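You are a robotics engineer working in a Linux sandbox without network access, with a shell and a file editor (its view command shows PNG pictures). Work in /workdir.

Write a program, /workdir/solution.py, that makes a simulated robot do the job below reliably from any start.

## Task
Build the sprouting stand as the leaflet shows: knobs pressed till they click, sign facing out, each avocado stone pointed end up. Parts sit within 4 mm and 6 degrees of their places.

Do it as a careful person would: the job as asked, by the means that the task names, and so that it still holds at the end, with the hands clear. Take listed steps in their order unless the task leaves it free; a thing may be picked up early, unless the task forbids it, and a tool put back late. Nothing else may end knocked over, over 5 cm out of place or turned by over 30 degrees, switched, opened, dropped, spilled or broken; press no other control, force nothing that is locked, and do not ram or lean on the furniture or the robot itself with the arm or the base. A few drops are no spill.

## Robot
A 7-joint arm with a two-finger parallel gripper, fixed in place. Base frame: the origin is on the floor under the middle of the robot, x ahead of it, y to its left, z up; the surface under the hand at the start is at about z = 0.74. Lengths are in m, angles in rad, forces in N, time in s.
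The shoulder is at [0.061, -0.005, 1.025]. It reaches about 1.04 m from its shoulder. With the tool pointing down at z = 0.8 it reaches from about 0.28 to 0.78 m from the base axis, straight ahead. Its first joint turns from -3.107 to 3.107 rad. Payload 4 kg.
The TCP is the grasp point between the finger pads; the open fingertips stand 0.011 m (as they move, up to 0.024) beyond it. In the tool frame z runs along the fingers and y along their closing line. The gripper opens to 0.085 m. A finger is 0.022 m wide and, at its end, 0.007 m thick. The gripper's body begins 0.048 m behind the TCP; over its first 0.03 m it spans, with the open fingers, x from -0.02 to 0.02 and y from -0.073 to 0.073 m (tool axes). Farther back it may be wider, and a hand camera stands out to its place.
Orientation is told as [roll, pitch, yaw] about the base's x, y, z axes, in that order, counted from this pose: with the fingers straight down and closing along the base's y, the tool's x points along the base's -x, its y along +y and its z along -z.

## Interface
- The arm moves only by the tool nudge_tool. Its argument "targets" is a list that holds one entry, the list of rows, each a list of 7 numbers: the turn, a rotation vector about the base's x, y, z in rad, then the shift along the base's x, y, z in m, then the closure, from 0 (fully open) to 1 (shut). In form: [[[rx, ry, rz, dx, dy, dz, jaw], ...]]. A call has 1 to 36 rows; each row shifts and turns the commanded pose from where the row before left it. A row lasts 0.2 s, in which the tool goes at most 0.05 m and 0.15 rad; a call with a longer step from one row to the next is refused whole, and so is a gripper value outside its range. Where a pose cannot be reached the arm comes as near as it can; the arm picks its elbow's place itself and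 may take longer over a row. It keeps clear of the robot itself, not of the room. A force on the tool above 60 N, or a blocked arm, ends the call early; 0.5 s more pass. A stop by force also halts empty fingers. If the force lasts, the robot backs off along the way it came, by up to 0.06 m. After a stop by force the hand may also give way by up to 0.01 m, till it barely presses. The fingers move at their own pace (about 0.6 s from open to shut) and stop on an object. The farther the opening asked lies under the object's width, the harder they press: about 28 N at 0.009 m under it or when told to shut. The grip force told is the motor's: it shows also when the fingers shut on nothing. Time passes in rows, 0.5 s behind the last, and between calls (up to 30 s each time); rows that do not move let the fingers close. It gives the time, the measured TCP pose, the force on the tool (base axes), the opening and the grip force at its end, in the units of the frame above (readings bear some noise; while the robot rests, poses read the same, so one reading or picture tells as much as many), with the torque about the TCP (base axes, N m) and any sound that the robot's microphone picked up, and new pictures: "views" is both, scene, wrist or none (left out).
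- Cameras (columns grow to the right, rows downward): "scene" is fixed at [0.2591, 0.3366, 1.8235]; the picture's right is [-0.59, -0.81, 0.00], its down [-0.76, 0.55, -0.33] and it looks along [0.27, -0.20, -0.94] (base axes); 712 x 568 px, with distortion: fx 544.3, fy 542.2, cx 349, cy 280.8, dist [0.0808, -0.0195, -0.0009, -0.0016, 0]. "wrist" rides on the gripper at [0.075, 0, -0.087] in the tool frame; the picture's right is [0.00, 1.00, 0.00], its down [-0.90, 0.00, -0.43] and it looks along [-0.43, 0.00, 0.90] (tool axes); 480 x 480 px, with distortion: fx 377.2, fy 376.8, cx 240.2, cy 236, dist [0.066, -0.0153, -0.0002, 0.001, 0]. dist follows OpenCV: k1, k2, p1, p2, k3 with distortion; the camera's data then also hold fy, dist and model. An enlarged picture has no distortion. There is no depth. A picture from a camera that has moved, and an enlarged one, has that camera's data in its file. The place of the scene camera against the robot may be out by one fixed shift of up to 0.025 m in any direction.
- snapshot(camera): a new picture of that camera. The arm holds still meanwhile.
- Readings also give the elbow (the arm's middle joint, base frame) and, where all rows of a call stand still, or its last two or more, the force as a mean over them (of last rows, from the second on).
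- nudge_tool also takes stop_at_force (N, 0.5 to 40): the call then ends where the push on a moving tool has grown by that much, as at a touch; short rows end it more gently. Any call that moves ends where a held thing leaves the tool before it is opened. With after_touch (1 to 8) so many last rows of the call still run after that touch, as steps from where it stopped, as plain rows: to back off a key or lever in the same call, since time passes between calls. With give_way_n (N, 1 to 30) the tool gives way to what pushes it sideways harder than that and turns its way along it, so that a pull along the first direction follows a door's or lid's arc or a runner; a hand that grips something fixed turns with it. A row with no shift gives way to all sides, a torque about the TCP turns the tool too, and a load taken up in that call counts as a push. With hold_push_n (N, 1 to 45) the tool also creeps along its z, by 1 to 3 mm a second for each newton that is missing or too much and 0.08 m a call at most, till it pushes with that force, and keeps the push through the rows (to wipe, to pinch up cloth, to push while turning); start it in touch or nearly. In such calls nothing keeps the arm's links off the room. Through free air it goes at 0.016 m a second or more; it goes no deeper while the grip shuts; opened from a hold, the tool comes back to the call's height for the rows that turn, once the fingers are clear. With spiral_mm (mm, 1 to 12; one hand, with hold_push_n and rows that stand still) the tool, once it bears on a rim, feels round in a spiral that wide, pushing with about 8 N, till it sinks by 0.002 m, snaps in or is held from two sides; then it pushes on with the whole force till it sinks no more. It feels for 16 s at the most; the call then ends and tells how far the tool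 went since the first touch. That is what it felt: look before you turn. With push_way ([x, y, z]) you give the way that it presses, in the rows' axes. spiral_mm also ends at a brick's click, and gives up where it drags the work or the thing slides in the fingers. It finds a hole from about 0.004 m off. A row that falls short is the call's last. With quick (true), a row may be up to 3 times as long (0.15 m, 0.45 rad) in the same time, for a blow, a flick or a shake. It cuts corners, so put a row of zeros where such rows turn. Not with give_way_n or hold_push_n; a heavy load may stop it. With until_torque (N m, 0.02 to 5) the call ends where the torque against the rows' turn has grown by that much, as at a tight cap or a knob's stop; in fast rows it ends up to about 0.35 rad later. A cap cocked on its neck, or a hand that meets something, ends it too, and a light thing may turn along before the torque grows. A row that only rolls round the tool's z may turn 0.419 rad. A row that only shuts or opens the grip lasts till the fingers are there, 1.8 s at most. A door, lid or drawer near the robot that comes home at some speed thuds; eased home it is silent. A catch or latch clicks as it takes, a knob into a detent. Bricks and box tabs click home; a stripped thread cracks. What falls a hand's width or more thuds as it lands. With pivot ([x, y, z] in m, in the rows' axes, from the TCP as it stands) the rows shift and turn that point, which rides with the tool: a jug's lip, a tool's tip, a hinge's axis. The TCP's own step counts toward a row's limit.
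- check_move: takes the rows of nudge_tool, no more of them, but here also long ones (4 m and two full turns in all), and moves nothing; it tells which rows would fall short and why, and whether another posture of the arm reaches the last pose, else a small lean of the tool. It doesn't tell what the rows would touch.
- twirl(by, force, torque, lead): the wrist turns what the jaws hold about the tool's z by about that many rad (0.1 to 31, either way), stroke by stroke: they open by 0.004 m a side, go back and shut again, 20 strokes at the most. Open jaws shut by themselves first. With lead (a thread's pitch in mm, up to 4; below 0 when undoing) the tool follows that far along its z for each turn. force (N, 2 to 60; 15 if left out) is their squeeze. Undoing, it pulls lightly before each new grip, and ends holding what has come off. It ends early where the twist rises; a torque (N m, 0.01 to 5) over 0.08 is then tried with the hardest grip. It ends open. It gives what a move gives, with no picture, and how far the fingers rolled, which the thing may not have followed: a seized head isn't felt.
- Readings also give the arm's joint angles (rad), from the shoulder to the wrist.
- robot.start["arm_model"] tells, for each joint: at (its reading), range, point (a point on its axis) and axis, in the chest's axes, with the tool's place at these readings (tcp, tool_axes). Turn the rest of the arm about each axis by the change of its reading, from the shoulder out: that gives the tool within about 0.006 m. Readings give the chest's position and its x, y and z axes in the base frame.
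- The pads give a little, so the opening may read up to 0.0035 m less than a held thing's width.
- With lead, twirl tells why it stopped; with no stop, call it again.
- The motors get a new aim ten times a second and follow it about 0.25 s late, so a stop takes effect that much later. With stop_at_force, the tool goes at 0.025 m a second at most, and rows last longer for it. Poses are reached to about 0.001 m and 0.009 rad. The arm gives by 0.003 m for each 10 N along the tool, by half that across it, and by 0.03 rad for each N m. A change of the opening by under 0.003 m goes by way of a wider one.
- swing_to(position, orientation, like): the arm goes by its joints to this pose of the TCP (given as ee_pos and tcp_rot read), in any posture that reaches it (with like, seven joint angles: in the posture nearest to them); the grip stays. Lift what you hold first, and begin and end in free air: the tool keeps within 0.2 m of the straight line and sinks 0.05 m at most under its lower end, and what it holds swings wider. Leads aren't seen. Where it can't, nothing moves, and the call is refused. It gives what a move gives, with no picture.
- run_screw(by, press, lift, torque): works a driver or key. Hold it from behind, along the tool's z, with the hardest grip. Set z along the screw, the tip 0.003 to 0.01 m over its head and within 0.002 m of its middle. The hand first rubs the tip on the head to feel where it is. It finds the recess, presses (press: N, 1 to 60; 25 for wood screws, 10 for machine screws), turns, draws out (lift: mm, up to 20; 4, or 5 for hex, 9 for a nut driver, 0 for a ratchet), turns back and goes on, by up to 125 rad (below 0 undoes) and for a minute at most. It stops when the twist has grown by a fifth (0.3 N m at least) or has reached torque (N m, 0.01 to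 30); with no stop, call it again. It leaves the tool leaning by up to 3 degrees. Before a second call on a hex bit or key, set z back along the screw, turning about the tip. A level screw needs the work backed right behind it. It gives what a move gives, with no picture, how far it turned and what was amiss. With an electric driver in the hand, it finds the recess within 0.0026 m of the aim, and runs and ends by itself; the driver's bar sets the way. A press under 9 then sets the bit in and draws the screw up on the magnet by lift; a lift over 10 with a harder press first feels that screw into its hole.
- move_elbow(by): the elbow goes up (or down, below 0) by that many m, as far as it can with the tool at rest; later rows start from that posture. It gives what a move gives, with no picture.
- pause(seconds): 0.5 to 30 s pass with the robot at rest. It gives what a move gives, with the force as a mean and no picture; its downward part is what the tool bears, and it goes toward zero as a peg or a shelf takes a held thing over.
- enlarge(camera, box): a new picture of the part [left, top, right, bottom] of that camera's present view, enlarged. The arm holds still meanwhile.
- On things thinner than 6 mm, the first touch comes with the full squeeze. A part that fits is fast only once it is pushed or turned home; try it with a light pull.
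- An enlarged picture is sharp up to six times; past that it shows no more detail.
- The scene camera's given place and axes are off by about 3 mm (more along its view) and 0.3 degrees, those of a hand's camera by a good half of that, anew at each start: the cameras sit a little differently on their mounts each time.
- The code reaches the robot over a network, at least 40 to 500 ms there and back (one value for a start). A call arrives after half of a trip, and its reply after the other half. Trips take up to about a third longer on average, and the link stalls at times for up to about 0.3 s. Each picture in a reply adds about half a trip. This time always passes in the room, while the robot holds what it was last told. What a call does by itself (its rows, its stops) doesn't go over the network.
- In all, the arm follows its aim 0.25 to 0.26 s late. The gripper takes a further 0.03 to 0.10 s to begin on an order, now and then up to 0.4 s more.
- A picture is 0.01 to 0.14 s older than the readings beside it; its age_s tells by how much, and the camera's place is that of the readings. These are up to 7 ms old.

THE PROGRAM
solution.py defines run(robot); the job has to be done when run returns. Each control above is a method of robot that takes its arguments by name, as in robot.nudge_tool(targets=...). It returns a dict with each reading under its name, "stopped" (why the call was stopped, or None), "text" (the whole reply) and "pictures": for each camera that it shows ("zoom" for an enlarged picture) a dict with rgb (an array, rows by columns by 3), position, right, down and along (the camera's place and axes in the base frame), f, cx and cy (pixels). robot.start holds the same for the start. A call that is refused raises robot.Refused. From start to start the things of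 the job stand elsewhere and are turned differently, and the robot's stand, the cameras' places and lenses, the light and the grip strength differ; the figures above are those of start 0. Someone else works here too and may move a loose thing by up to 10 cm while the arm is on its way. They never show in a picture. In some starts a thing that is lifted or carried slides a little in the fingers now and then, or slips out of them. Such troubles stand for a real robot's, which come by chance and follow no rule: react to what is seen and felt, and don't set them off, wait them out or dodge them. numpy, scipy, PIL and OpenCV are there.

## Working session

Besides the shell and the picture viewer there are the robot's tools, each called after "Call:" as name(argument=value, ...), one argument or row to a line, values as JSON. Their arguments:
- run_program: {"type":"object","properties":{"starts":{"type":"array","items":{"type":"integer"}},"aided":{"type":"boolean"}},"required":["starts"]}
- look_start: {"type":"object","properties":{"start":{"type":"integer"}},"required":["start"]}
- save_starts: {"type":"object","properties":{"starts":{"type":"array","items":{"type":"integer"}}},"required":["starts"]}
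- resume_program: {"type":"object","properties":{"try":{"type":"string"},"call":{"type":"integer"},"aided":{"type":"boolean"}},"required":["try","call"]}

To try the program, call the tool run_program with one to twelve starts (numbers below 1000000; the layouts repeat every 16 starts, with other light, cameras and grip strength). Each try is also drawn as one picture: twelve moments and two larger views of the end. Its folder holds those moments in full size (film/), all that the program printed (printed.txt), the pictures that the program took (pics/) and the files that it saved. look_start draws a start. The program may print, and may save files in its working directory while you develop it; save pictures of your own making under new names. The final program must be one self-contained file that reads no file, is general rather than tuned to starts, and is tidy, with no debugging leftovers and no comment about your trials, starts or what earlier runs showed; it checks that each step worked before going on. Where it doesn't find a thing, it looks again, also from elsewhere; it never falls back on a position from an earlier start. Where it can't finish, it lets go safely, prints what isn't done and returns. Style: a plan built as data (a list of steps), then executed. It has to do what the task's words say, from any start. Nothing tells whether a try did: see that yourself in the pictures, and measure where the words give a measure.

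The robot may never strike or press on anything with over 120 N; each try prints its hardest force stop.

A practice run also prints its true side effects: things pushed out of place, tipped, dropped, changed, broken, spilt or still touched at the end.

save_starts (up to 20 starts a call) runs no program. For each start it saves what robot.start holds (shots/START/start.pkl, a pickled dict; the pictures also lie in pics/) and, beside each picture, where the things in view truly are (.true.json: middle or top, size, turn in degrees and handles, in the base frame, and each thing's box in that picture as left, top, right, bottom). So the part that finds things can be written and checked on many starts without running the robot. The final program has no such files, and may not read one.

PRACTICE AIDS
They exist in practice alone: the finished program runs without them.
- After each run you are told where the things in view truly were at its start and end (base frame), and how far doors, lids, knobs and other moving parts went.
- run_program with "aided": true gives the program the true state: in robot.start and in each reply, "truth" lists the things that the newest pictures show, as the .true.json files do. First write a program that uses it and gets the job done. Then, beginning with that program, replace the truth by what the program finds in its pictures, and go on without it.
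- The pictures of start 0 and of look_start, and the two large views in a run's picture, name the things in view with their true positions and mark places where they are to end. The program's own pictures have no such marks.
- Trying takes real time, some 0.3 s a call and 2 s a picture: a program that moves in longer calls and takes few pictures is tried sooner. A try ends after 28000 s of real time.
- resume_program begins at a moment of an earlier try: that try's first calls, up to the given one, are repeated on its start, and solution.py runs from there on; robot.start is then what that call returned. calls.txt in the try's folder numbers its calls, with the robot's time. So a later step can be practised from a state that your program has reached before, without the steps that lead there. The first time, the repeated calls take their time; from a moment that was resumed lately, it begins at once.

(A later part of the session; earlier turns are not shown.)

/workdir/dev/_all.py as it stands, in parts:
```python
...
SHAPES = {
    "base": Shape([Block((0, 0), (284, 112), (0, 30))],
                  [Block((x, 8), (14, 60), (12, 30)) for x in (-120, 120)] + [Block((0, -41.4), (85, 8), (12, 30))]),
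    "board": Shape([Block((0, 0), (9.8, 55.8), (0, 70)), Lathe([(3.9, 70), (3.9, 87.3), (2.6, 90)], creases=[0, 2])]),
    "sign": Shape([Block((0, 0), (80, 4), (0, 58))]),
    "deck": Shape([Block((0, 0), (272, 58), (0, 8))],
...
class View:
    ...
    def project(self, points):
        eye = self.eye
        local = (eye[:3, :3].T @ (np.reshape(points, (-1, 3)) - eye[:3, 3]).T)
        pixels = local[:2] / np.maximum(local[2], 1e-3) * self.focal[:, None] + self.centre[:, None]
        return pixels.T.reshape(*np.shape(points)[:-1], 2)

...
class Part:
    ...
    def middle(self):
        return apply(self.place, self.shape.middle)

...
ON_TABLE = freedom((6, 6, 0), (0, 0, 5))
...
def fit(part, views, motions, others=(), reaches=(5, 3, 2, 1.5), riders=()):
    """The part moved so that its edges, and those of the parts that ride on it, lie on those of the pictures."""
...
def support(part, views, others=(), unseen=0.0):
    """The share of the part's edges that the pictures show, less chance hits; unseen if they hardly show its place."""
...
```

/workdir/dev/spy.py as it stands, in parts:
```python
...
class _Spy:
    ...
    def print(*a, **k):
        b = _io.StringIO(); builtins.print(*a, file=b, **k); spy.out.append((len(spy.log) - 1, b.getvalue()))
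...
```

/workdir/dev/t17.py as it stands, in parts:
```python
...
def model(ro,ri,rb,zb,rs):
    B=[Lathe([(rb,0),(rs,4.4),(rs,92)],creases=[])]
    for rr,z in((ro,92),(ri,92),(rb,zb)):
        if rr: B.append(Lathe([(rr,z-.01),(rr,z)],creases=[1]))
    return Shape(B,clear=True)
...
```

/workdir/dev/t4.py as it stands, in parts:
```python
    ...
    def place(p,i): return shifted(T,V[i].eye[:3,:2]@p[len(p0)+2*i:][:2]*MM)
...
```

```bash
cd /workdir/dev; export OMP_NUM_THREADS=1 OPENBLAS_NUM_THREADS=1; sed -i '/^def test/,$d' t17.py; cat >> t17.py <<'E'
E=np.array([(p.middle-t['centre'])@v.tool[:3,:3]*1e3 for v,p,t in D]); print('prior',E.mean(0),np.sqrt((E**2).mean(0)),np.abs(E).max(0))
def test(*m,fr=ON_TABLE,reach=(8,5,3,2,1.5)):
    SHAPES['beaker']=model(*m); S=[];E=[]
    for v,p,t in D:
        f=fit(p,[v],fr,(),reach); S.append(support(f,[v])); E.append((f.middle-t['centre'])@v.tool[:3,:3]*1e3)
    E=np.array(E)[:,:2]; print(m,'support %.2f min %.2f'%(np.mean(S),np.min(S)),E.mean(0),np.sqrt((E**2).mean(0)),np.abs(E).max(0))
test(22,0,20,0,22); test(22,0,20,0,22,reach=(3,2,1.5)); test(21.4,19.8,21,2,22);test(21.4,19.8,21,2,22,reach=(3,2,1.5))
# radial profiles
def ringprof(z,rs):
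    out=[]
    for v,p,t in D:
        c=np.array([*p.middle[:2],p.place[2,3]+z*1e-3]); a=np.linspace(0,2*np.pi,48,endpoint=False)
        P=c+np.stack([np.cos(a),np.sin(a),0*a],-1)[:,None]*rs[:,None]*1e-3
        g=cv2.remap(v.rgb.mean(2),v.project(P).astype(np.float32),None,cv2.INTER_CUBIC); g=np.log(g+6)
        # recentre by maximising the sharpness of the mean profile
        best=None
        for dx,dy in product(np.arange(-2,2.1,.25),repeat=2):
            g=np.log(cv2.remap(v.rgb.mean(2),v.project(P+[dx*1e-3,dy*1e-3,0]).astype(np.float32),None,cv2.INTER_LINEAR)+6); d=np.median(np.diff(g,axis=1),axis=0)
            if best is None or (d**2).sum()>best[0]: best=((d**2).sum(),d,dx,dy)
        out.append(best[1]); 
        if z>50: EE.append((c+[best[2]*1e-3,best[3]*1e-3,0]-t['centre'])@v.tool[:3,:3]*1e3)
    return np.mean(out,0)
EE=[]; rs=np.arange(17,24.1,.25)
print(dict(zip((rs[1:]-.125).tolist(),(ringprof(92,rs)*1e3).round().astype(int).tolist())))
EE=np.array(EE)[:,:2]; print(EE.mean(0),np.sqrt((EE**2).mean(0)),np.abs(EE).max(0))
E
python t17.py
```

```text
25
prior [ 0.    0.44 -0.02] [1.56 0.87 0.48] [3.58 2.38 1.21]
(22, 0, 20, 0, 22) support 0.25 min 0.16 [0.77 0.27] [1.27 0.58] [3.11 1.43]
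(22, 0, 20, 0, 22) support 0.21 min 0.08 [0.13 0.46] [1.48 0.85] [3.36 2.52]
(21.4, 19.8, 21, 2, 22) support 0.29 min 0.16 [0.63 0.21] [0.99 0.46] [1.54 1.08]
(21.4, 19.8, 21, 2, 22) support 0.23 min 0.12 [0.24 0.4 ] [1.25 0.73] [3.06 2.35]
{17.125: 1, 17.375: 2, 17.625: 2, 17.875: 2, 18.125: 2, 18.375: 3, 18.625: 5, 18.875: 9, 19.125: 15, 19.375: 23, 19.625: 25, 19.875: 19, 20.125: 11, 20.375: 5, 20.625: 0, 20.875: -3, 21.125: -8, 21.375: -11, 21.625: -15, 21.875: -13, 22.125: -6, 22.375: 0, 22.625: 2, 22.875: 1, 23.125: 1, 23.375: 1, 23.625: 1, 23.875: 1}
[2.23 0.15] [5.44 0.53] [18.78  1.16]
```

```bash
cd /workdir/dev; export OMP_NUM_THREADS=1 OPENBLAS_NUM_THREADS=1; sed -i '/^test(22,0,20,0,22);/,$d' t17.py; cat >> t17.py <<'E'
for m in [(21.7,19.55,21,2,21.7),(21.7,19.55,21,3,21.7),(21.7,19.55,21.4,4,21.7),(21.7,19.55,19.5,2,21.7),(21.7,19.55,20,0,21.7),(21.7,19.55,21,0,21.7),(21.7,19.55,21.7,0,21.7),(21.7,19.55,21.7,2,21.7),(0,19.55,21,2,21.7),(21.7,19.55,21,2,22)]: test(*m)
E
python t17.py
```

```text
25
prior [ 0.    0.44 -0.02] [1.56 0.87 0.48] [3.58 2.38 1.21]
(21.7, 19.55, 21, 2, 21.7) support 0.32 min 0.17 [0.62 0.14] [0.96 0.46] [2.72 1.  ]
(21.7, 19.55, 21, 3, 21.7) support 0.31 min 0.17 [0.62 0.15] [0.95 0.46] [2.71 0.99]
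(21.7, 19.55, 21.4, 4, 21.7) support 0.33 min 0.20 [0.71 0.16] [0.97 0.47] [2.78 0.96]
(21.7, 19.55, 19.5, 2, 21.7) support 0.27 min 0.11 [0.65 0.18] [1.34 0.49] [3.42 0.98]
(21.7, 19.55, 20, 0, 21.7) support 0.25 min 0.15 [0.44 0.26] [1.03 0.55] [2.71 1.22]
(21.7, 19.55, 21, 0, 21.7) support 0.32 min 0.17 [0.57 0.15] [0.93 0.46] [2.72 1.  ]
(21.7, 19.55, 21.7, 0, 21.7) support 0.31 min 0.18 [0.51 0.16] [0.94 0.49] [2.76 0.97]
(21.7, 19.55, 21.7, 2, 21.7) support 0.33 min 0.19 [0.52 0.17] [0.91 0.49] [2.76 0.96]
(0, 19.55, 21, 2, 21.7) support 0.31 min 0.18 [0.39 0.27] [0.85 0.73] [1.82 2.83]
(21.7, 19.55, 21, 2, 22) support 0.32 min 0.14 [0.55 0.14] [0.98 0.48] [2.76 1.14]
```

```bash
cd /workdir; ls; ls dev runs | head -120; wc -l src/*.py; cat src/a_base.py src/b_arm.py
```

```text
__pycache__
dev
pics
runs
shots
solution.py
src
start0
tools_dump.py
dev:
_all.py
a.py
b.py
cal0.py
calls.py
e1.py
e2.py
e3.py
e4.py
held.py
lib.py
mk.sh
mont.py
moves.py
o.png
q1.py
q2.py
q3.py
q4.py
rep.py
spy.py
sub.py
t1.py
t10.py
t11.py
t12.py
t13.py
t14.py
t15.py
t16.py
t17.py
t2.py
t3.py
t4.py
t5.py
t6.py
t7.py
t8.py
t9.py
trace.py
x0.py

runs:
002_start0
003_start14
004_start14
005_start14
006_start13
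007_start14
008_start14
009_start14
009_start15
009_start2
009_start30
010_start16
010_start17
010_start18
010_start19
010_start20
010_start21
010_start22
010_start23
010_start24
010_start25
010_start26
010_start27
011_start19
012_start28
013_start28
014_start28
014_start29
014_start31
014_start32
015_start33
015_start34
015_start35
015_start36
015_start37
015_start38
015_start39
015_start40
015_start41
015_start42
015_start43
015_start44
  104 src/a_base.py
  151 src/b_arm.py
  152 src/c_shapes.py
  125 src/d_view.py
  159 src/e_fit.py
  141 src/f_find.py
  142 src/g_world.py
  178 src/h_grasp.py
   40 src/i_pilot.py
  242 src/j_eyes.py
  253 src/k_build.py
 1687 total
"""Builds the sprouting stand of the leaflet: end boards, sign, deck, knobs, beakers, collars, stones.

Poses are 4 x 4 matrices in the robot's base frame, lengths in m. A part's own frame has its origin in
the middle of its underside and z pointing up as the part sits in the finished stand.
"""
from dataclasses import dataclass, field
from functools import cached_property, lru_cache, reduce
from itertools import product

import cv2
import numpy as np
from scipy import ndimage
from scipy.linalg import block_diag
from scipy.spatial.transform import Rotation

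MM = 0.001
DEG = np.pi / 180
UP = np.array([0.0, 0.0, 1.0])
FINGERS_DOWN = np.diag([-1.0, 1.0, -1.0])


class Trouble(Exception):
    """A step did not go as it should."""


class Dropped(Trouble):
    """The held part has left the fingers."""


# ---------------------------------------------------------------- poses

def turn(vector):
    return cv2.Rodrigues(np.asarray(vector, float))[0]


def turn_of(matrix):
    return Rotation.from_matrix(matrix[:3, :3]).as_rotvec()


def about_z(angle):
    return turn([0, 0, angle])


def about_y(angle):
    return turn([0, angle, 0])


def pose(position=(0, 0, 0), rotation=None):
    result = np.eye(4)
    result[:3, 3] = position
    if rotation is not None:
        result[:3, :3] = rotation
    return result


def inverse(frame):
    return pose(-frame[:3, :3].T @ frame[:3, 3], frame[:3, :3].T)


def apply(frame, points):
    return np.asarray(points) @ frame[:3, :3].T + frame[:3, 3]


def shifted(frame, shift):
    return pose(frame[:3, 3] + shift, frame[:3, :3])


def raised(frame, height):
    return shifted(frame, UP * height)


def unit(vectors):
    vectors = np.asarray(vectors, float)
    return vectors / np.maximum(np.linalg.norm(vectors, axis=-1, keepdims=True), 1e-12)


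def length(vector):
    return float(np.linalg.norm(vector))


def wrap(angle):
    return (angle + np.pi) % (2 * np.pi) - np.pi


def heading(frame):
    return np.arctan2(frame[1, 0], frame[0, 0])


def angle_between(a, b):
    return float(np.arccos(np.clip(unit(a) @ unit(b), -1, 1)))


def aligning(a, b):
    """The smallest rotation that takes direction a to direction b."""
    axis = np.cross(a, b)
    if length(axis) < 1e-9:
        return np.eye(3) if np.dot(a, b) > 0 else turn(np.pi * unit(np.cross(a, [0.6, 0.8, 0.1])))
    return turn(unit(axis) * angle_between(a, b))


def tool_axes(yaw, lean=0.0):
    """Fingers down, leaning about their closing line (above 0: camera on the upper side)."""
    return about_z(yaw) @ about_y(lean) @ FINGERS_DOWN


# ---------------------------------------------------------------- arm

FULL_OPENING = 0.0852
PAD_HALF_WIDTH = 0.011


def fingertip(opening):
    """How far the fingertips stand beyond the TCP at this opening."""
    return 0.011 + 0.93 * (np.sqrt(0.0572 ** 2 - (opening / 2 - 0.005) ** 2) - 0.0431)


class Arm:
    """Motion, readings and the elbow-up kinematics that the planning relies on."""

    def __init__(self, robot):
        self.robot = robot
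        model = robot.start["arm_model"]
        joints = np.array(model["point"])
        self.shoulder = joints[1] + robot.start["chest position"]
        self.upper_arm = length(joints[3] - joints[1])
        self.forearm = length(joints[5] - joints[3])
        self.hand_length = length(np.array(model["tcp"]) - joints[5])
        self.jaw = 0.0
        self.holding = None
        self.clicks = 0
        self.read(robot.start)
        self.aim = self.tool.copy()

    def read(self, reply):
        self.reply = reply
        self.tool = pose(reply["ee_pos"], Rotation.from_euler("xyz", reply["tcp_rot"]).as_matrix() @ FINGERS_DOWN)
        self.force = np.array(reply["wrist_force"])
        self.opening = reply["grip_width"]
        self.clicks += any(sound in str(reply.get("heard")) for sound in ("snap", "click"))
        return reply

    def wrist(self, tool):
        return tool[:3, 3] - self.hand_length * tool[:3, 2]

    def posture(self, tool):
        """Joint angles for this pose with the elbow straight up, or None out of reach."""
        reach = self.wrist(tool) - self.shoulder
        a, b, d = self.upper_arm, self.forearm, length(reach)
        bend = (d * d - a * a - b * b) / (2 * a * b)
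        if abs(bend) >= 1:
            return None
        q1, q4 = np.arctan2(reach[1], reach[0]), np.arccos(bend)
        q2 = np.arccos(reach[2] / d) - np.arctan2(b * np.sin(q4), a + b * np.cos(q4))
        m = (about_z(q1) @ about_y(q2 + q4)).T @ tool[:3, :3] @ about_z(np.pi)
        return np.array([q1, q2, 0.0, q4, -np.arctan2(m[1, 2], m[0, 2]),
                         np.arccos(np.clip(m[2, 2], -1, 1)), -np.arctan2(m[2, 1], -m[2, 0])])

    def strain(self, tool):
        """0 for an easy pose, growing toward the joints' ends and the straight wrist, infinite beyond."""
        q = self.posture(tool)
        if q is None:
            return np.inf
        room = np.array([(q[3] - 0.25) / 0.3, (2.47 - q[3]) / 0.25, (q[5] - 0.2) / 0.4, (1.99 - q[5]) / 0.2,
                         (1.9 - abs(q[4])) / 0.8, (2.85 - abs(q[6])) / 0.8])
        return np.inf if room.min() < 0 else float(np.sum(np.clip(1 - room, 0, 1) ** 2))

    def within_reach(self, tool):
        """This pose, drawn toward the robot if the arm is too short for it."""
        reach = self.wrist(tool) - self.shoulder
        most = np.sqrt(max((self.upper_arm + self.forearm - 0.005) ** 2 - reach[2] ** 2, 0))
        return shifted(tool, -unit(reach * [1, 1, 0]) * max(length(reach[:2]) - most, 0))

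    def rows_through(self, poses, step):
        rows, last = [], self.aim
        for goal in poses:
            shift, spin = goal[:3, 3] - last[:3, 3], turn_of(goal[:3, :3] @ last[:3, :3].T)
            count = max(1, int(np.ceil(max(length(shift) / step, length(spin) / min(0.14, 4 * step)))))
            rows += [[*(spin / count).tolist(), *(shift / count).tolist(), self.jaw]] * count
            last = goal
        return rows

    def rest_rows(self, count):
        return [[0.0] * 6 + [self.jaw]] * count

    def send(self, rows, **options):
        """One call; returns why it ended early, or None."""
        reply = self.read(self.robot.nudge_tool(targets=[rows], **options))
        if reply["stopped"] or "out of reach" in reply["text"]:
            self.aim = self.tool.copy()
        if self.holding and self.opening < self.holding:
            self.holding = None
            raise Dropped("the part left the fingers")
        return reply["stopped"] or ("out of reach" if "out of reach" in reply["text"] else None)

    def move(self, *poses, step=0.04, rest=0, **options):
        """Straight moves through the poses; returns why they ended early, or None."""
        rows = self.rows_through(poses, step) + self.rest_rows(rest)
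        self.aim = poses[-1].copy()
        for first in range(0, len(rows), 36):
            stopped = self.send(rows[first:first + 36], **options)
            if stopped:
                return stopped
        return None

    def go(self, *poses, **options):
        stopped = self.move(*poses, **options)
        if stopped:
            raise Trouble(f"a move ended early ({stopped})")

    def trim(self, goal, tolerance=0.5 * MM):
        """Works off the landing error that the readings show."""
        for _ in range(4):
            miss, twist = goal[:3, 3] - self.tool[:3, 3], turn_of(goal[:3, :3] @ self.tool[:3, :3].T)
            if length(miss * [1, 1, 0.5]) < tolerance and length(twist) < 0.007:
                break
            self.send([[*(twist * (length(twist) > 0.007)).tolist(), *(0.8 * miss).tolist(), self.jaw]]
                      + self.rest_rows(2))
        self.aim = goal.copy()

    def set_opening(self, opening, rest=1):
        self.jaw = float(np.clip(1 - opening / FULL_OPENING, 0, 1))
        return self.send(self.rest_rows(1 + rest))

    def pause(self):
        self.read(self.robot.pause(seconds=0.5))
        return self.force

    def swing(self, goal):
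        angles = Rotation.from_matrix(goal[:3, :3] @ FINGERS_DOWN).as_euler("xyz")
        self.read(self.robot.swing_to(position=goal[:3, 3].tolist(), orientation=angles.tolist(),
                                      like=self.posture(goal).tolist()))
        self.aim = self.tool.copy()

    def sweep(self, start, end):
        """Poses from start to end: the wrist goes round the shoulder, and the last joint stays in its range."""
        ends = [self.wrist(tool) - self.shoulder for tool in (start, end)]
        radii = [np.hypot(w[0], w[1]) for w in ends]
        bearings = [np.arctan2(w[1], w[0]) for w in ends]
        leans = [turn_of(aligning(-UP, tool[:3, 2])) for tool in (start, end)]
        yaws = [b + wrap(heading(turn(-lean) @ tool[:3, :3]) - b)
                for b, lean, tool in zip(bearings, leans, (start, end))]
        leans = [about_z(-yaw) @ lean for yaw, lean in zip(yaws, leans)]
        count = 1 + int(max(length(end[:3, 3] - start[:3, 3]) / 0.035, abs(yaws[1] - yaws[0]) / 0.12,
                            length(leans[1] - leans[0]) / 0.1))
        poses = []
        for share in np.arange(1, count + 1) / count:
            def mix(pair):
                return pair[0] + share * (pair[1] - pair[0])
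            axes = about_z(mix(yaws)) @ turn(mix(leans)) @ np.diag([1.0, -1.0, -1.0])
            wrist = self.shoulder + [mix(radii) * np.cos(mix(bearings)), mix(radii) * np.sin(mix(bearings)), 0]
            position = wrist + self.hand_length * axes[:, 2]
            position[2] = mix([start[2, 3], end[2, 3]])
            poses.append(pose(position, axes))
        return poses
```

```bash
cd /workdir; cat src/c_shapes.py src/d_view.py
```

```text
# ---------------------------------------------------------------- shapes

class Block:
    """A box, given in mm by its middle (x, y), its size (x, y) and the heights of its underside and top."""

    def __init__(self, at, size, heights):
        self.middle = np.array([*at, np.mean(heights)]) * MM
        self.half = np.array([*size, heights[1] - heights[0]]) * MM / 2

    def distance(self, points):
        return (np.abs(points - self.middle) - self.half).max(axis=-1)

    def corners(self):
        return self.middle + self.half * np.array(list(product((-1, 1), repeat=3)))

    def edges(self, eye, spacing):
        points, tangents = [], []
        for axis, along in enumerate(np.eye(3)):
            count = int(round(2 * self.half[axis] / spacing))
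            steps = np.outer((np.arange(count) + 0.5) / max(count, 1), along) * 2 * self.half[axis]
            for corner in self.corners():
                if corner[axis] < self.middle[axis]:
                    points.append(corner + steps)
                    tangents.append(np.tile(along, (count, 1)))
        return np.vstack(points), np.vstack(tangents)


class Lathe:
    """A convex turned body, given in mm by its (radius, height) outline from the bottom up."""

    def __init__(self, outline, at=(0, 0), creases=None):
        self.outline = np.array(outline, float) * MM
        self.at = np.array([*at, 0.0]) * MM
        self.creases = self.outline if creases is None else self.outline[list(creases)]
        sides = np.diff(self.outline, axis=0)
        self.normals = np.vstack([[0, -1], unit(sides[:, ::-1] * [1, -1]), [0, 1]])
        self.offsets = np.sum(self.normals * np.vstack([self.outline[:1], self.outline]), axis=1)
        self.arc = np.r_[0, np.cumsum(np.linalg.norm(sides, axis=1))]

    def distance(self, points):
        radius, height = np.hypot(points[..., 0] - self.at[0], points[..., 1] - self.at[1]), points[..., 2]
        return reduce(np.maximum, (radius * r + height * z - offset for (r, z), offset in zip(self.normals, self.offsets)))

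    def corners(self):
        return np.vstack([self.ring(r, z, np.arange(12) * np.pi / 6) for r, z in self.outline])

    def ring(self, radius, height, angles):
        return self.at + np.stack([radius * np.cos(angles), radius * np.sin(angles), height + 0 * angles], axis=-1)

    def edges(self, eye, spacing):
        """The creases, and the silhouette as it is seen from the eye."""
        points, tangents = [], []
        for radius, height in self.creases:
            angles = np.linspace(0, 2 * np.pi, max(6, int(2 * np.pi * radius / spacing)), endpoint=False)
            points.append(self.ring(radius, height, angles))
            tangents.append(np.stack([-np.sin(angles), np.cos(angles), 0 * angles], axis=-1))
        eye = eye - self.at
        arc = np.arange(0.05 * MM, self.arc[-1], 0.1 * MM)
        radius, height = (np.interp(arc, self.arc, values) for values in self.outline.T)
        slope = np.unwrap(np.arctan2(self.normals[1:-1, 1], self.normals[1:-1, 0]))
        slope = np.interp(arc, (self.arc[1:] + self.arc[:-1]) / 2, slope)
        facing = (radius - np.tan(slope) * (eye[2] - height)) / max(np.hypot(eye[0], eye[1]), 1e-6)
        on = np.abs(facing) < 1
        for side in (-1, 1) if on.sum() > 2 else ():
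            angles = np.arctan2(eye[1], eye[0]) + side * np.arccos(facing[on])
            curve = self.ring(radius[on], height[on], angles)
            normal = np.stack([np.cos(angles), np.sin(angles), np.tan(slope[on])], axis=-1)
            sight = unit(curve - self.at - eye)
            way = np.r_[0, np.cumsum(np.linalg.norm(np.cross(np.diff(curve, axis=0), sight[1:]), axis=1))]
            picks = np.unique(np.searchsorted(way, np.arange(min(spacing, way[-1]) / 2, way[-1], spacing)))
            points.append(curve[picks])
            tangents.append(unit(np.cross(normal[picks], sight[picks])))
        return np.vstack(points or [np.zeros((0, 3))]), np.vstack(tangents or [np.zeros((0, 3))])


class Shape:
    """Bodies less hollows."""

    def __init__(self, bodies, hollows=(), clear=False):
        self.bodies, self.hollows, self.clear = bodies, hollows, clear
        self.hull = np.vstack([body.corners() for body in bodies])
        low, high = self.hull.min(axis=0), self.hull.max(axis=0)
        self.middle, self.size = (low + high) / 2, high - low
        self.radius = np.linalg.norm(self.hull - self.middle, axis=1).max()
        self.round = all(isinstance(body, Lathe) for body in bodies)
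        step = min(np.prod(self.size) ** (1 / 3) / 14, 3 * MM)
        axes = [np.linspace(a + 0.2 * MM, b - 0.2 * MM, max(3, int((b - a) / step))) for a, b in zip(low, high)]
        grid = np.stack(np.meshgrid(*axes), axis=-1).reshape(-1, 3)
        depth = self.distance(grid)
        order = np.random.default_rng(0).permutation(len(grid))
        self.inside = grid[order][depth[order] < -min(2.5 * MM, self.size.min() / 5)][:60]
        self.skin = grid[order][(depth[order] < 0) & (depth[order] > -0.7 * step)][:900]

    def distance(self, points):
        result = reduce(np.minimum, (body.distance(points) for body in self.bodies))
        return reduce(np.maximum, (0.02 * MM - hollow.distance(points) for hollow in self.hollows), result)

    def hides(self, points, eye):
        """Which of the points have this shape on their line of sight (all in the shape's own frame)."""
        sight = unit(eye - points) + 1e-9
        ends = (self.middle + np.array([[[-0.5]], [[0.5]]]) * self.size - points) / sight
        enter, leave = np.maximum(ends.min(axis=0).max(axis=1), 0), ends.max(axis=0).min(axis=1)
        hidden = (leave > enter) & (not self.clear)
        steps = enter[hidden, None] + (leave - enter)[hidden, None] * np.linspace(0.14, 0.98, 12) ** 2
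        rays = points[hidden, None] + sight[hidden, None] * steps[..., None]
        hidden[hidden] = (self.distance(rays) < -0.04 * MM).any(axis=1)
        return hidden

    def edges(self, eye, spacing):
        """Points and tangents of the edges that the eye sees (all in the shape's own frame)."""
        pieces = [solid.edges(eye, spacing) for solid in (*self.bodies, *self.hollows)]
        points, tangents = (np.vstack(arrays) for arrays in zip(*pieces))
        seen = ~self.hides(points, eye) & (self.distance(points) < 0.1 * MM)
        return points[seen], tangents[seen]


SHAPES = {
    "base": Shape([Block((0, 0), (284, 112), (0, 30))],
                  [Block((x, 8), (14, 60), (12, 30)) for x in (-120, 120)] + [Block((0, -41.4), (85, 8), (12, 30))]),
    "board": Shape([Block((0, 0), (9.8, 55.8), (0, 70)), Lathe([(3.9, 70), (3.9, 87.3), (2.6, 90)], creases=[0, 2])]),
    "sign": Shape([Block((0, 0), (80, 4), (0, 58))]),
    "deck": Shape([Block((0, 0), (272, 58), (0, 8))],
                  [Lathe([(4.8, 0), (4.8, 8)], (x, 0)) for x in (-120, 120)]
                  + [Lathe([(23.1, 0), (23.1, 8)], (x, 0)) for x in (-72, 0, 72)]),
    "knob": Shape([Lathe([(9.2, 0), (10.6, 7), (11, 15), (8, 21)], creases=[0, 3])]),
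    "beaker": Shape([Lathe([(20, 0), (22, 4.4), (22, 92)], creases=[0, 2])], clear=True),
    "collar": Shape([Lathe([(18.8, 0), (18.8, 8.2)]), Lathe([(26.4, 8.2), (27, 20)])],
                    [Lathe([(12.45, 0), (12.45, 8)], creases=[0]), Lathe([(12.45, 8), (23.4, 20)])]),
    "stone": Shape([Lathe([(5, 0), (8.6, 1.2), (12.9, 4), (16.2, 8), (18.3, 13), (19, 18), (18.5, 23), (16.9, 28),
                           (14.5, 33), (11.1, 38), (7, 42), (3.3, 44.8), (0.8, 46)], creases=[])]),
    "rack": Shape([Block((0, 0), (143, 110), (0, 17))],
                  [Block((x, 0), (14, 60), (5, 17)) for x in (1.7, 51.7)] + [Block((-50.1, 0), (8, 85), (5, 17))]),
}


HAND_BLOCKS = [Block((0, 0), (40, 90), (-92, -48)), Block((0, 0), (76, 76), (-200, -92)),
               Block((0, 0), (90, 90), (-350, -200)), Block((80, 0), (34, 34), (-117, -80)),
               Block((55, 0), (47, 90), (-170, -131)), Block((-46, 0), (22, 34), (-120, -75))]


def finger_blocks(opening):
    """The fingers as boxes in the tool frame, the two pads first."""
    half, tip = opening / 2 / MM, fingertip(opening) / MM
    sizes = [(half + 3.5, (22, 7), (tip - 38, tip)), (half + 10.3, (16, 6.5), (tip - 38, tip - 5)),
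             (half + 12, (28, 24), (tip - 46, tip - 36)), (half + 16, (28, 32), (tip - 55, tip - 43))]
    for share in (0.17, 0.5, 0.83):
        height = tip - 48 - share * (27 + tip)
        sizes += [(half + 26 + share * (36 - half), (28, 16), (height - 8, height + 8)),
                  (half + 10 + share * (5 - half), (38, 14), (height - 11, height + 4))]
    return [Block((0, side * y), size, heights) for y, size, heights in sizes for side in (-1, 1)]


# ---------------------------------------------------------------- pictures

FAINT = 0.006
TAN = ((0.07, 0.13, -1.2), (0.28, 0.50, 0.6))
COLOURS = {  # boxes of least and greatest log(red / green), log(green / blue) and log brightness, against the table's
    "table": [((-0.03, -0.03, -0.6), (0.03, 0.035, 0.3))],
    "base": [((0.18, 0.15, -1.2), (0.38, 0.48, 0.35))],
    "board": [TAN, ((0.10, 0.25, -2.2), (0.36, 0.70, -0.4))],
    "rack": [TAN],
    "sign": [((-0.15, -0.15, -5.0), (0.25, 0.45, -0.85))],
    "deck": [((-0.40, 0.15, -1.2), (-0.08, 0.70, 0.6))],
    "knob": [((0.38, -0.10, -2.0), (1.60, 0.26, 0.3))],
    "beaker": [((-0.04, -0.04, -0.5), (0.04, 0.045, 0.25))],
    "collar": [((0.02, 0.03, -0.35), (0.10, 0.18, 0.8)), ((-0.08, -0.16, 0.14), (0.10, 0.18, 0.8))],
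    "stone": [((0.31, 0.26, -1.5), (0.60, 0.60, 0.0))],
}


class Camera:
    """The wrist camera: its place on the tool, and the colour of the table as a reference."""

    def __init__(self):
        self.mount = pose([0.075, 0, -0.0874], about_y(-np.arcsin(0.4313)) @ about_z(np.pi / 2))
        self.grey = None

    def balance(self, views):
        """Takes the commonest hue of these pictures for that of the table."""
        hues = np.vstack([view.logs[view.free][::7, :2] for view in views])
        self.grey = np.median(hues, axis=0)
        for spread in (0.1, 0.05, 0.03, 0.02):
            self.grey = np.median(hues[np.abs(hues - self.grey).max(axis=1) < spread], axis=0)


class View:
    """One wrist picture, free of distortion, with the tool's pose and the pixels that the hand leaves free."""

    def __init__(self, camera, picture, tool, opening):
        self.camera, self.tool = camera, tool.copy()
        self.focal = np.array([picture["f"], picture.get("fy", picture["f"])])
        self.centre = np.array([picture["cx"], picture["cy"]])
        rows, columns = picture["rgb"].shape[:2]
        lens = np.array([[self.focal[0], 0, self.centre[0]], [0, self.focal[1], self.centre[1]], [0, 0, 1]])
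        x, y = cv2.initUndistortRectifyMap(lens, np.array(picture.get("dist", np.zeros(5))), None, lens,
                                           (columns, rows), cv2.CV_32FC1)
        self.rgb = cv2.remap(picture["rgb"].astype(np.float32), x, y, cv2.INTER_CUBIC, borderMode=cv2.BORDER_REPLICATE)
        covered = ((x < 1) | (y < 1) | (x > columns - 2) | (y > rows - 2)).astype(np.uint8)
        covered[[0, -1]] = covered[:, [0, -1]] = 1
        for block in finger_blocks(opening):
            local = apply(inverse(camera.mount), block.corners())
            pixels = local[:, :2] / np.maximum(local[:, 2:], 0.01) * self.focal + self.centre
            cv2.fillConvexPoly(covered, cv2.convexHull(np.round(pixels).astype(np.int32)), 1)
        self.free = ndimage.distance_transform_edt(covered == 0) > 0.01 * self.focal[0]
        self.masks = {}

    @property
    def eye(self):
        return self.tool @ self.camera.mount

    def project(self, points):
        eye = self.eye
        local = (eye[:3, :3].T @ (np.reshape(points, (-1, 3)) - eye[:3, 3]).T)
        pixels = local[:2] / np.maximum(local[2], 1e-3) * self.focal[:, None] + self.centre[:, None]
        return pixels.T.reshape(*np.shape(points)[:-1], 2)

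    def cells(self, pixels):
        """Row and column of these pixels; those outside the picture fall on its rim, which is never free."""
        rows, columns = self.free.shape
        return (np.clip(pixels[..., 1] + 0.5, 0, rows - 1).astype(np.intp),
                np.clip(pixels[..., 0] + 0.5, 0, columns - 1).astype(np.intp))

    def shows(self, points):
        return self.free[self.cells(self.project(points))]

    def pixel_size(self, point):
        return length(point - self.eye[:3, 3]) / self.focal[0]

    def contrast(self, pixels, normals, offsets):
        """The relative change of colour per pixel across edges, at these offsets along their normals."""
        steps = np.r_[offsets[0] - 0.5 * np.arange(4, 0, -1), offsets, offsets[-1] + 0.5 * np.arange(1, 5)]
        profile = 0
        for along in (-1.5, 0, 1.5):
            spots = (pixels + along * normals[:, ::-1] * [1, -1])[:, None] + steps[:, None] * normals[:, None]
            profile = profile + cv2.remap(self.rgb, spots.astype(np.float32), None, cv2.INTER_CUBIC,
                                          borderMode=cv2.BORDER_REPLICATE) / 3
        slope = 2 * ndimage.gaussian_filter1d(profile, 1.3, axis=1, order=1)[:, 4:-4]
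        return np.linalg.norm(slope, axis=2) / (np.linalg.norm(profile, axis=2).mean(axis=1, keepdims=True) + 60)

    @cached_property
    def logs(self):
        red, green, blue = np.log(cv2.GaussianBlur(self.rgb, (0, 0), 1).clip(0) + 6).transpose(2, 0, 1)
        return np.stack([red - green, green - blue, green], axis=-1)

    @cached_property
    def colours(self):
        colours = self.logs - np.r_[self.camera.grey, 0].astype(np.float32)
        table = self.free & (np.abs(colours[..., :2]).max(axis=2) < 0.03)
        colours[..., 2] -= np.median(colours[..., 2][table if table.mean() > 0.03 else self.free])
        return colours

    def coloured(self, kind):
        """The pixels that have this kind's colour."""
        if kind not in self.masks:
            self.masks[kind] = np.any([cv2.inRange(self.colours, *box) for box in COLOURS[kind]], axis=0) & self.free
        return self.masks[kind]

    @cached_property
    def edge_maps(self):
        """For eight directions of the normal, how clearly an edge lies within two pixels, above the clutter."""
        smooth = cv2.GaussianBlur(self.rgb, (0, 0), 0.8)
        across, down = (cv2.Sobel(smooth, -1, *order) / 8 for order in ((1, 0), (0, 1)))
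        level = np.linalg.norm(cv2.GaussianBlur(self.rgb, (0, 0), 2), axis=2) + 60
        maps = []
        for angle in np.arange(8) * np.pi / 8:
            c, s = np.cos(angle), np.sin(angle)
            line = cv2.line(np.zeros((7, 7), np.float32), (round(3 - 3 * s), round(3 + 3 * c)),
                            (round(3 + 3 * s), round(3 - 3 * c)), 1)
            normal, tangent = (np.linalg.norm(cv2.filter2D(np.float32(a) * across + np.float32(b) * down, -1,
                                                           line / line.sum()), axis=2) for a, b in ((c, s), (-s, c)))
            contrast = np.maximum(normal - 1.5 * tangent, 0) / level
            near = cv2.dilate(contrast ** 2 / (contrast ** 2 + FAINT ** 2), np.ones((3, 3)))
            near = cv2.GaussianBlur(near, (0, 0), 1)
            maps.append((near - 0.8 * cv2.blur(near, (25, 25))) * self.free)
        return np.stack(maps).astype(np.float16)
```

```bash
cd /workdir; cat src/e_fit.py src/f_find.py
```

```text
# ---------------------------------------------------------------- fitting shapes to pictures

@dataclass(eq=False)
class Part:
    kind: str
    place: np.ndarray
    step: "Step" = None

    @property
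    def shape(self):
        return SHAPES[self.kind]

    @property
    def middle(self):
        return apply(self.place, self.shape.middle)

    @property
    def hull(self):
        return apply(self.place, self.shape.hull)

    @property
    def top(self):
        return self.hull[:, 2].max()

    @property
    def axis(self):
        return self.place[:3, 2]

    def distance(self, points):
        return self.shape.distance(apply(inverse(self.place), points))

    def moved(self, change):
        """This part shifted by change[:3] and turned about its middle by change[3:]."""
        rotation = turn(change[3:]) @ self.place[:3, :3]
        return Part(self.kind, pose(self.middle + change[:3] - rotation @ self.shape.middle, rotation))


def freedom(shifts, turns, axes=np.eye(3)):
    """The motions that a fit may make, one standard deviation each: mm along and degrees about these axes."""
    return block_diag(axes * np.multiply(shifts, MM), axes * np.multiply(turns, DEG))


ON_TABLE = freedom((6, 6, 0), (0, 0, 5))
UPRIGHT = freedom((6, 6, 3), (0, 0, 5))
LOOSE = freedom((6, 6, 6), (8, 8, 8))


def in_sight(points, eye, others):
    """Which of the points none of the parts hides from the eye."""
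    seen = np.ones(len(points), bool)
    for other in others:
        if seen.any():
            into = inverse(other.place)
            seen[seen] = ~other.shape.hides(apply(into, points[seen]), apply(into, eye[:3, 3]))
    return seen


def unhidden(points, view, others):
    """Which of the points the view shows, past the hand and past the other parts."""
    seen = view.shows(points)
    seen[seen] = in_sight(points[seen], view.eye, others)
    return seen


def outline(part, view, others=(), spacing=4):
    """The part's edges that the view shows: points in the room, and the edges' normals in the picture."""
    spacing = min(spacing * view.pixel_size(part.middle), max(part.shape.radius / 5, 2 * MM))
    points, tangents = part.shape.edges(apply(inverse(part.place), view.eye[:3, 3]), spacing)
    points, tangents = apply(part.place, points), tangents @ part.place[:3, :3].T
    way = (view.project(points + spacing * tangents) - view.project(points))
    seen = np.linalg.norm(way, axis=1) > 0.3 * spacing / view.pixel_size(part.middle)
    seen[seen] = unhidden(points[seen], view, others)
    return points[seen], unit(way[seen])[:, ::-1] * [1, -1]


def edges_across(view, points, normals, reach):
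    """All edges within reach along each point's normal: offsets in pixels, contrasts, and strengths (0 to 1)."""
    offsets = np.arange(-np.ceil(2 * reach), np.ceil(2 * reach) + 1) / 2
    contrast = view.contrast(view.project(points), normals, offsets)
    before, here, after = contrast[:, :-2], contrast[:, 1:-1], contrast[:, 2:]
    between = np.clip(0.25 * (before - after) / np.minimum(before - 2 * here + after, -1e-9), -0.25, 0.25)
    return offsets[1:-1] + between, here, (here > before) * (here >= after) * here ** 2 / (here ** 2 + FAINT ** 2)


def nearest_edges(view, points, normals, reach):
    """For each point, the offset and the strength of the likeliest edge."""
    offsets, contrasts, strengths = edges_across(view, points, normals, reach)
    best = np.arange(len(points)), (strengths * contrasts ** 0.25 * np.exp(-(offsets / reach) ** 2)).argmax(axis=1)
    return offsets[best], strengths[best]


def edge_terms(group, view, others, reach):
    """Misses in pixels, their weights, and how they change with the group's pose and with the camera's."""
    points, normals = map(np.concatenate, zip(*(outline(part, view, [p for p in (*group, *others) if p is not part])
                                                for part in group)))
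    if len(points) < 3:
        return np.zeros(0), np.zeros(0), np.zeros((0, 12))
    misses, weights = nearest_edges(view, points, normals, reach)
    eye = view.eye
    local = (points - eye[:3, 3]) @ eye[:3, :3]
    slope = normals * view.focal / local[:, 2:]
    slope = np.c_[slope, -np.sum(slope * local[:, :2], axis=1) / local[:, 2]]
    pull = slope @ eye[:3, :3].T
    return misses, weights, np.c_[pull, np.cross(points - group[0].middle, pull), -slope, -np.cross(local, slope)]


def settle(misses, weights, slopes, so_far, scale):
    """The robust least-squares step, for unknowns that each have a prior of one standard deviation."""
    step = np.zeros(len(so_far))
    for spread in scale * np.array([4, 2, 1.4, 1, 1]):
        weighted = slopes.T * weights / (1 + ((misses - slopes @ step) / spread) ** 2) ** 2
        step = np.linalg.solve(weighted @ slopes + np.eye(len(step)), weighted @ misses - so_far)
    return step


def carried(riders, before, after):
    """The parts that ride on one that goes from before to after."""
    return [Part(rider.kind, after.place @ inverse(before.place) @ rider.place) for rider in riders]


def fit(part, views, motions, others=(), reaches=(5, 3, 2, 1.5), riders=()):
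    """The part moved so that its edges, and those of the parts that ride on it, lie on those of the pictures."""
    so_far, fitted = np.zeros(motions.shape[1]), part
    for reach in reaches if views else ():
        group = [fitted, *carried(riders, part, fitted)]
        misses, weights, slopes = map(np.concatenate, zip(*(edge_terms(group, v, others, reach) for v in views)))
        so_far += settle(misses, weights, slopes[:, :6] @ motions, so_far, 0.25 + 0.3 * reach)
        fitted = part.moved(motions @ so_far)
    return fitted


def support(part, views, others=(), unseen=0.0):
    """The share of the part's edges that the pictures show, less chance hits; unseen if they hardly show its place."""
    total, count = 0.0, 0
    for view in views:
        points, normals = outline(part, view, others)
        if len(points):
            offsets, _, strengths = edges_across(view, points, normals, 7)
            hits = [(strengths * np.exp(-((offsets - shift) / 1.2) ** 2)).max(axis=1).sum() for shift in (0, -4.5, 4.5)]
            total, count = total + hits[0] - 0.4 * (hits[1] + hits[2]), count + len(points)
    return total / (count + 4) if count >= 15 else unseen


def calibrate(camera, base, views):
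    """Fits the camera's place on the tool and the base together, allowing for noisy readings; returns the base."""
    views = [view for view in views if len(outline(base, view)[0]) > 100]
    shared = block_diag(freedom((6, 6, 1), (0, 0, 3)), freedom((2, 2, 2), (0.25, 0.25, 0.25)))
    noise = freedom((0.15, 0.15, 0.15), (0.04, 0.04, 0.04))
    so_far, fitted, mount = np.zeros(12 + 6 * len(views)), base, camera.mount
    for reach in (10, 8, 6, 4, 3, 2, 2, 2):
        misses, weights, slopes = zip(*(edge_terms([fitted], view, (), reach) for view in views))
        own = block_diag(*(slope[:, 6:] @ noise for slope in slopes))
        so_far += settle(np.concatenate(misses) - own @ so_far[12:], np.concatenate(weights),
                         np.c_[np.vstack(slopes) @ shared, own], so_far, 0.25 + 0.3 * reach)
        change = shared @ so_far[:12]
        fitted, camera.mount = base.moved(change[:6]), mount @ pose(change[6:9], turn(change[9:]))
    return fitted


# ---------------------------------------------------------------- finding parts

WORK_AREA = np.array([[0.15, -0.42], [1.02, 0.82]])
LYING = {"board": [about_y(np.pi / 2)], "sign": [turn([np.pi / 2, 0, 0])], "knob": [about_y(87 * DEG)],
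         "beaker": [about_y(np.pi / 2)], "collar": [about_y(62 * DEG), about_y(np.pi / 2)],
         "stone": [about_y(np.pi / 2)]}


def yawed(shape, rotations):
    """These rotations at all headings, in steps that suit the shape's size."""
    count = int(np.clip(shape.radius / (1.1 * MM), 12, 90))
    return [about_z(yaw) @ rotation for rotation in rotations
            for yaw in np.arange(1 if shape.round and abs(rotation[2, 2]) > 0.999 else count) * 2 * np.pi / count]


def attitudes(kind, tier):
    """Rotations and heights over the table to try: as laid out (tier 0), fallen flat (1), fallen anyhow (2)."""
    shape = SHAPES[kind]
    if tier == 0:
        levels = {"board": [5], "sign": [5], "deck": [2, 13], "stone": [0, 4]}.get(kind, [0])
        rotations = yawed(shape, [np.eye(3)])
        return rotations[:len(rotations) if kind in ("base", "rack") else (len(rotations) + 1) // 2], np.array(levels) * MM
    flat = [np.eye(3)] + LYING.get(kind, []) + [about_y(np.pi)] * shape.round
    if tier == 1:
        return yawed(shape, flat), np.array([0, 14, 30]) * MM
    if shape.round:
        return yawed(shape, [about_y(angle * DEG) for angle in range(0, 181, 18)]), np.array([0, 14, 30, 90]) * MM
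    tilts = [turn(np.eye(3)[axis] * angle * DEG) for axis in (0, 1) for angle in (-72, -54, -36, -18, 18, 36, 54, 72)]
    tilts = tilts[1:7] + [about_y(angle * DEG) for angle in (-18, -9, 9, 18)] if kind == "deck" else tilts
    return yawed(shape, [tilt @ flat[-1] for tilt in tilts]), np.array([0, 14, 30]) * MM


def colour_share(kind, points, views):
    """For sets of points (last axis but one), the share of their sightings that have this kind's colour."""
    hits = sightings = 0
    for view in views:
        cells = view.cells(view.project(points))
        hits, sightings = hits + view.coloured(kind)[cells].sum(axis=-1), sightings + view.free[cells].sum(axis=-1)
    return hits / np.maximum(sightings, 0.6 * points.shape[-2])


def edge_share(part, shifts, views):
    """How well the edges of the part, shifted by each of these, meet edges in the pictures."""
    total, weight = np.zeros(len(shifts)), np.zeros(len(shifts))
    for view in views:
        spacing = max(part.shape.radius / 6, 3 * MM)
        points, tangents = part.shape.edges(apply(inverse(part.place), view.eye[:3, 3]), spacing)
        points, tangents = apply(part.place, points), tangents @ part.place[:3, :3].T
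        way = view.project(points + MM * tangents) - view.project(points)
        sizes = np.minimum(np.linalg.norm(way, axis=1) * view.pixel_size(part.middle) / MM, 1)
        bins = np.round(np.arctan2(way[:, 0], -way[:, 1]) * 8 / np.pi).astype(int) % 8
        rows, columns = view.cells(view.project(points + shifts[:, None]))
        total += view.edge_maps[bins, rows, columns] @ sizes / sizes.sum()
        weight += view.free[rows, columns] @ sizes / sizes.sum()
    return total / (weight + 0.5)


def table_area(views, table):
    """The work area, cut down to the table between its front edge and the wall."""
    grid = np.mgrid[0.1:WORK_AREA[1, 0] + 0.05:0.005, -0.3:0.6:0.01, table:table + 1].reshape(3, -1, 90).transpose(1, 2, 0)
    on_table = grid[colour_share("table", grid, views) > 0.2, 0, 0]
    return np.array([[on_table.min() + 0.01, WORK_AREA[0, 1]], [on_table.max() - 0.025, WORK_AREA[1, 1]]])


def guesses(kind, views, table, tier, area):
    """The best coarse matches, as (score, part), the best first."""
    shape, found = SHAPES[kind], []
    rotations, levels = attitudes(kind, tier)
    step = 4 * MM if shape.radius < 0.08 else 7 * MM
    for corner in product(*(np.arange(low, high, 0.14) for low, high in area.T)):
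        centre = np.array([*np.add(corner, 0.07), table])
        spots = np.mgrid[-0.07:0.0699:step, -0.07:0.0699:step, 0:1].reshape(3, -1).T
        seeing = [view for view in views if view.shows(centre + spots[::37]).mean() > 0.15]
        seeing = sorted(seeing, key=lambda view: -view.shows(centre + spots[::37]).mean())[:4]
        spots = spots[((centre + spots)[:, :2] < area[1]).all(axis=1)]
        if seeing and len(spots):
            around = np.mgrid[-1:2, -1:2, 0:1].reshape(3, -1).T * min(shape.size[:2].max() / 2.5, 0.026)
            spots = spots[np.any([colour_share(kind, centre + spots[:, None] + around + UP * height, seeing) > 0.06
                                  for height in (levels[:, None] + [0.005, shape.middle[2]]).ravel()], axis=0)]
        for rotation, level in product(rotations, levels) if seeing and len(spots) else ():
            place = pose(centre - rotation @ shape.middle, rotation)
            part = Part(kind, raised(place, table + level - apply(place, shape.hull)[:, 2].min()))
            shifts = spots
            for count, least in ((5, 0.25), (20, 0.45)):
                scores = colour_share(kind, apply(part.place, shape.inside[:count]) + shifts[:, None], seeing)
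                shifts, scores = shifts[scores > least], scores[scores > least] * (0.1 if shape.clear else 0.5)
            if len(shifts):
                scores = scores + edge_share(part, shifts, seeing)
                for _ in range(3):
                    best = scores.argmax()
                    found.append((scores[best], Part(kind, shifted(part.place, shifts[best]))))
                    scores[np.linalg.norm(shifts - shifts[best], axis=1) < 0.02] = -1
    return sorted(found, key=lambda guess: -guess[0])


def overlap(part, other, share=0.08):
    """Whether more than this share of the part would be inside the other."""
    if length(part.middle - other.middle) > part.shape.radius + other.shape.radius:
        return False
    if part.kind == other.kind and length(part.middle - other.middle) < 0.8 * part.shape.size.min():
        return True
    if other.shape.clear and abs((part.middle - other.middle) @ other.axis) > 0.4 * other.shape.size[2]:
        return False
    return (other.distance(apply(part.place, part.shape.inside)) < -2.5 * MM).mean() > share


def colour_match(part, views, others):
    """The share of what the pictures show of the part that has its colour; a half if they show none of it."""
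    points = apply(part.place, part.shape.inside)
    hits = [view.coloured(part.kind)[view.cells(view.project(points))][unhidden(points, view, others)] for view in views]
    return np.concatenate([*hits, [0.5] * 10]).mean()


def belief(part, views, others):
    """How well the pictures bear out the part, by edges and colour."""
    return support(part, views, others) * min(1.0, colour_match(part, views, others) / 0.5)


def search(kind, views, world, others, tier=0, area=None):
    """Fitted candidates that leave the known parts their room, as (belief, part), the best first."""
    tried, results = [], []
    for score, guess in guesses(kind, views, world.table, tier, world.area if area is None else area):
        near = [other for other in tried if length(other.middle - guess.middle) < 0.015]
        if (len(near) >= (2, 8, 12)[tier] or any(overlap(guess, other, 0.35) for other in others)
                or any(length(turn_of(other.place[:3, :3].T @ guess.place[:3, :3])) < 0.3 for other in near)):
            continue
        if len(tried) >= (12, 30, 40)[tier] or score < 0.12:
            break
        tried.append(guess)
        seeing = [view for view in views if view.shows(apply(guess.place, guess.shape.inside)).mean() > 0.3]
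        motions = LOOSE if tier or kind == "deck" else UPRIGHT if kind == "stone" else ON_TABLE
        part = fit(guess, seeing, motions, others, (7, 5, 3, 2, 1.5))
        if part.middle[0] > world.area[0, 0] + 0.01:
            results.append((belief(part, seeing, others), part))
    kept = []
    for share, part in sorted(results, key=lambda result: -result[0]):
        if not any(overlap(part, other) for other in [*others, *(other for _, other in kept)]):
            kept.append((share, part))
    return kept
```

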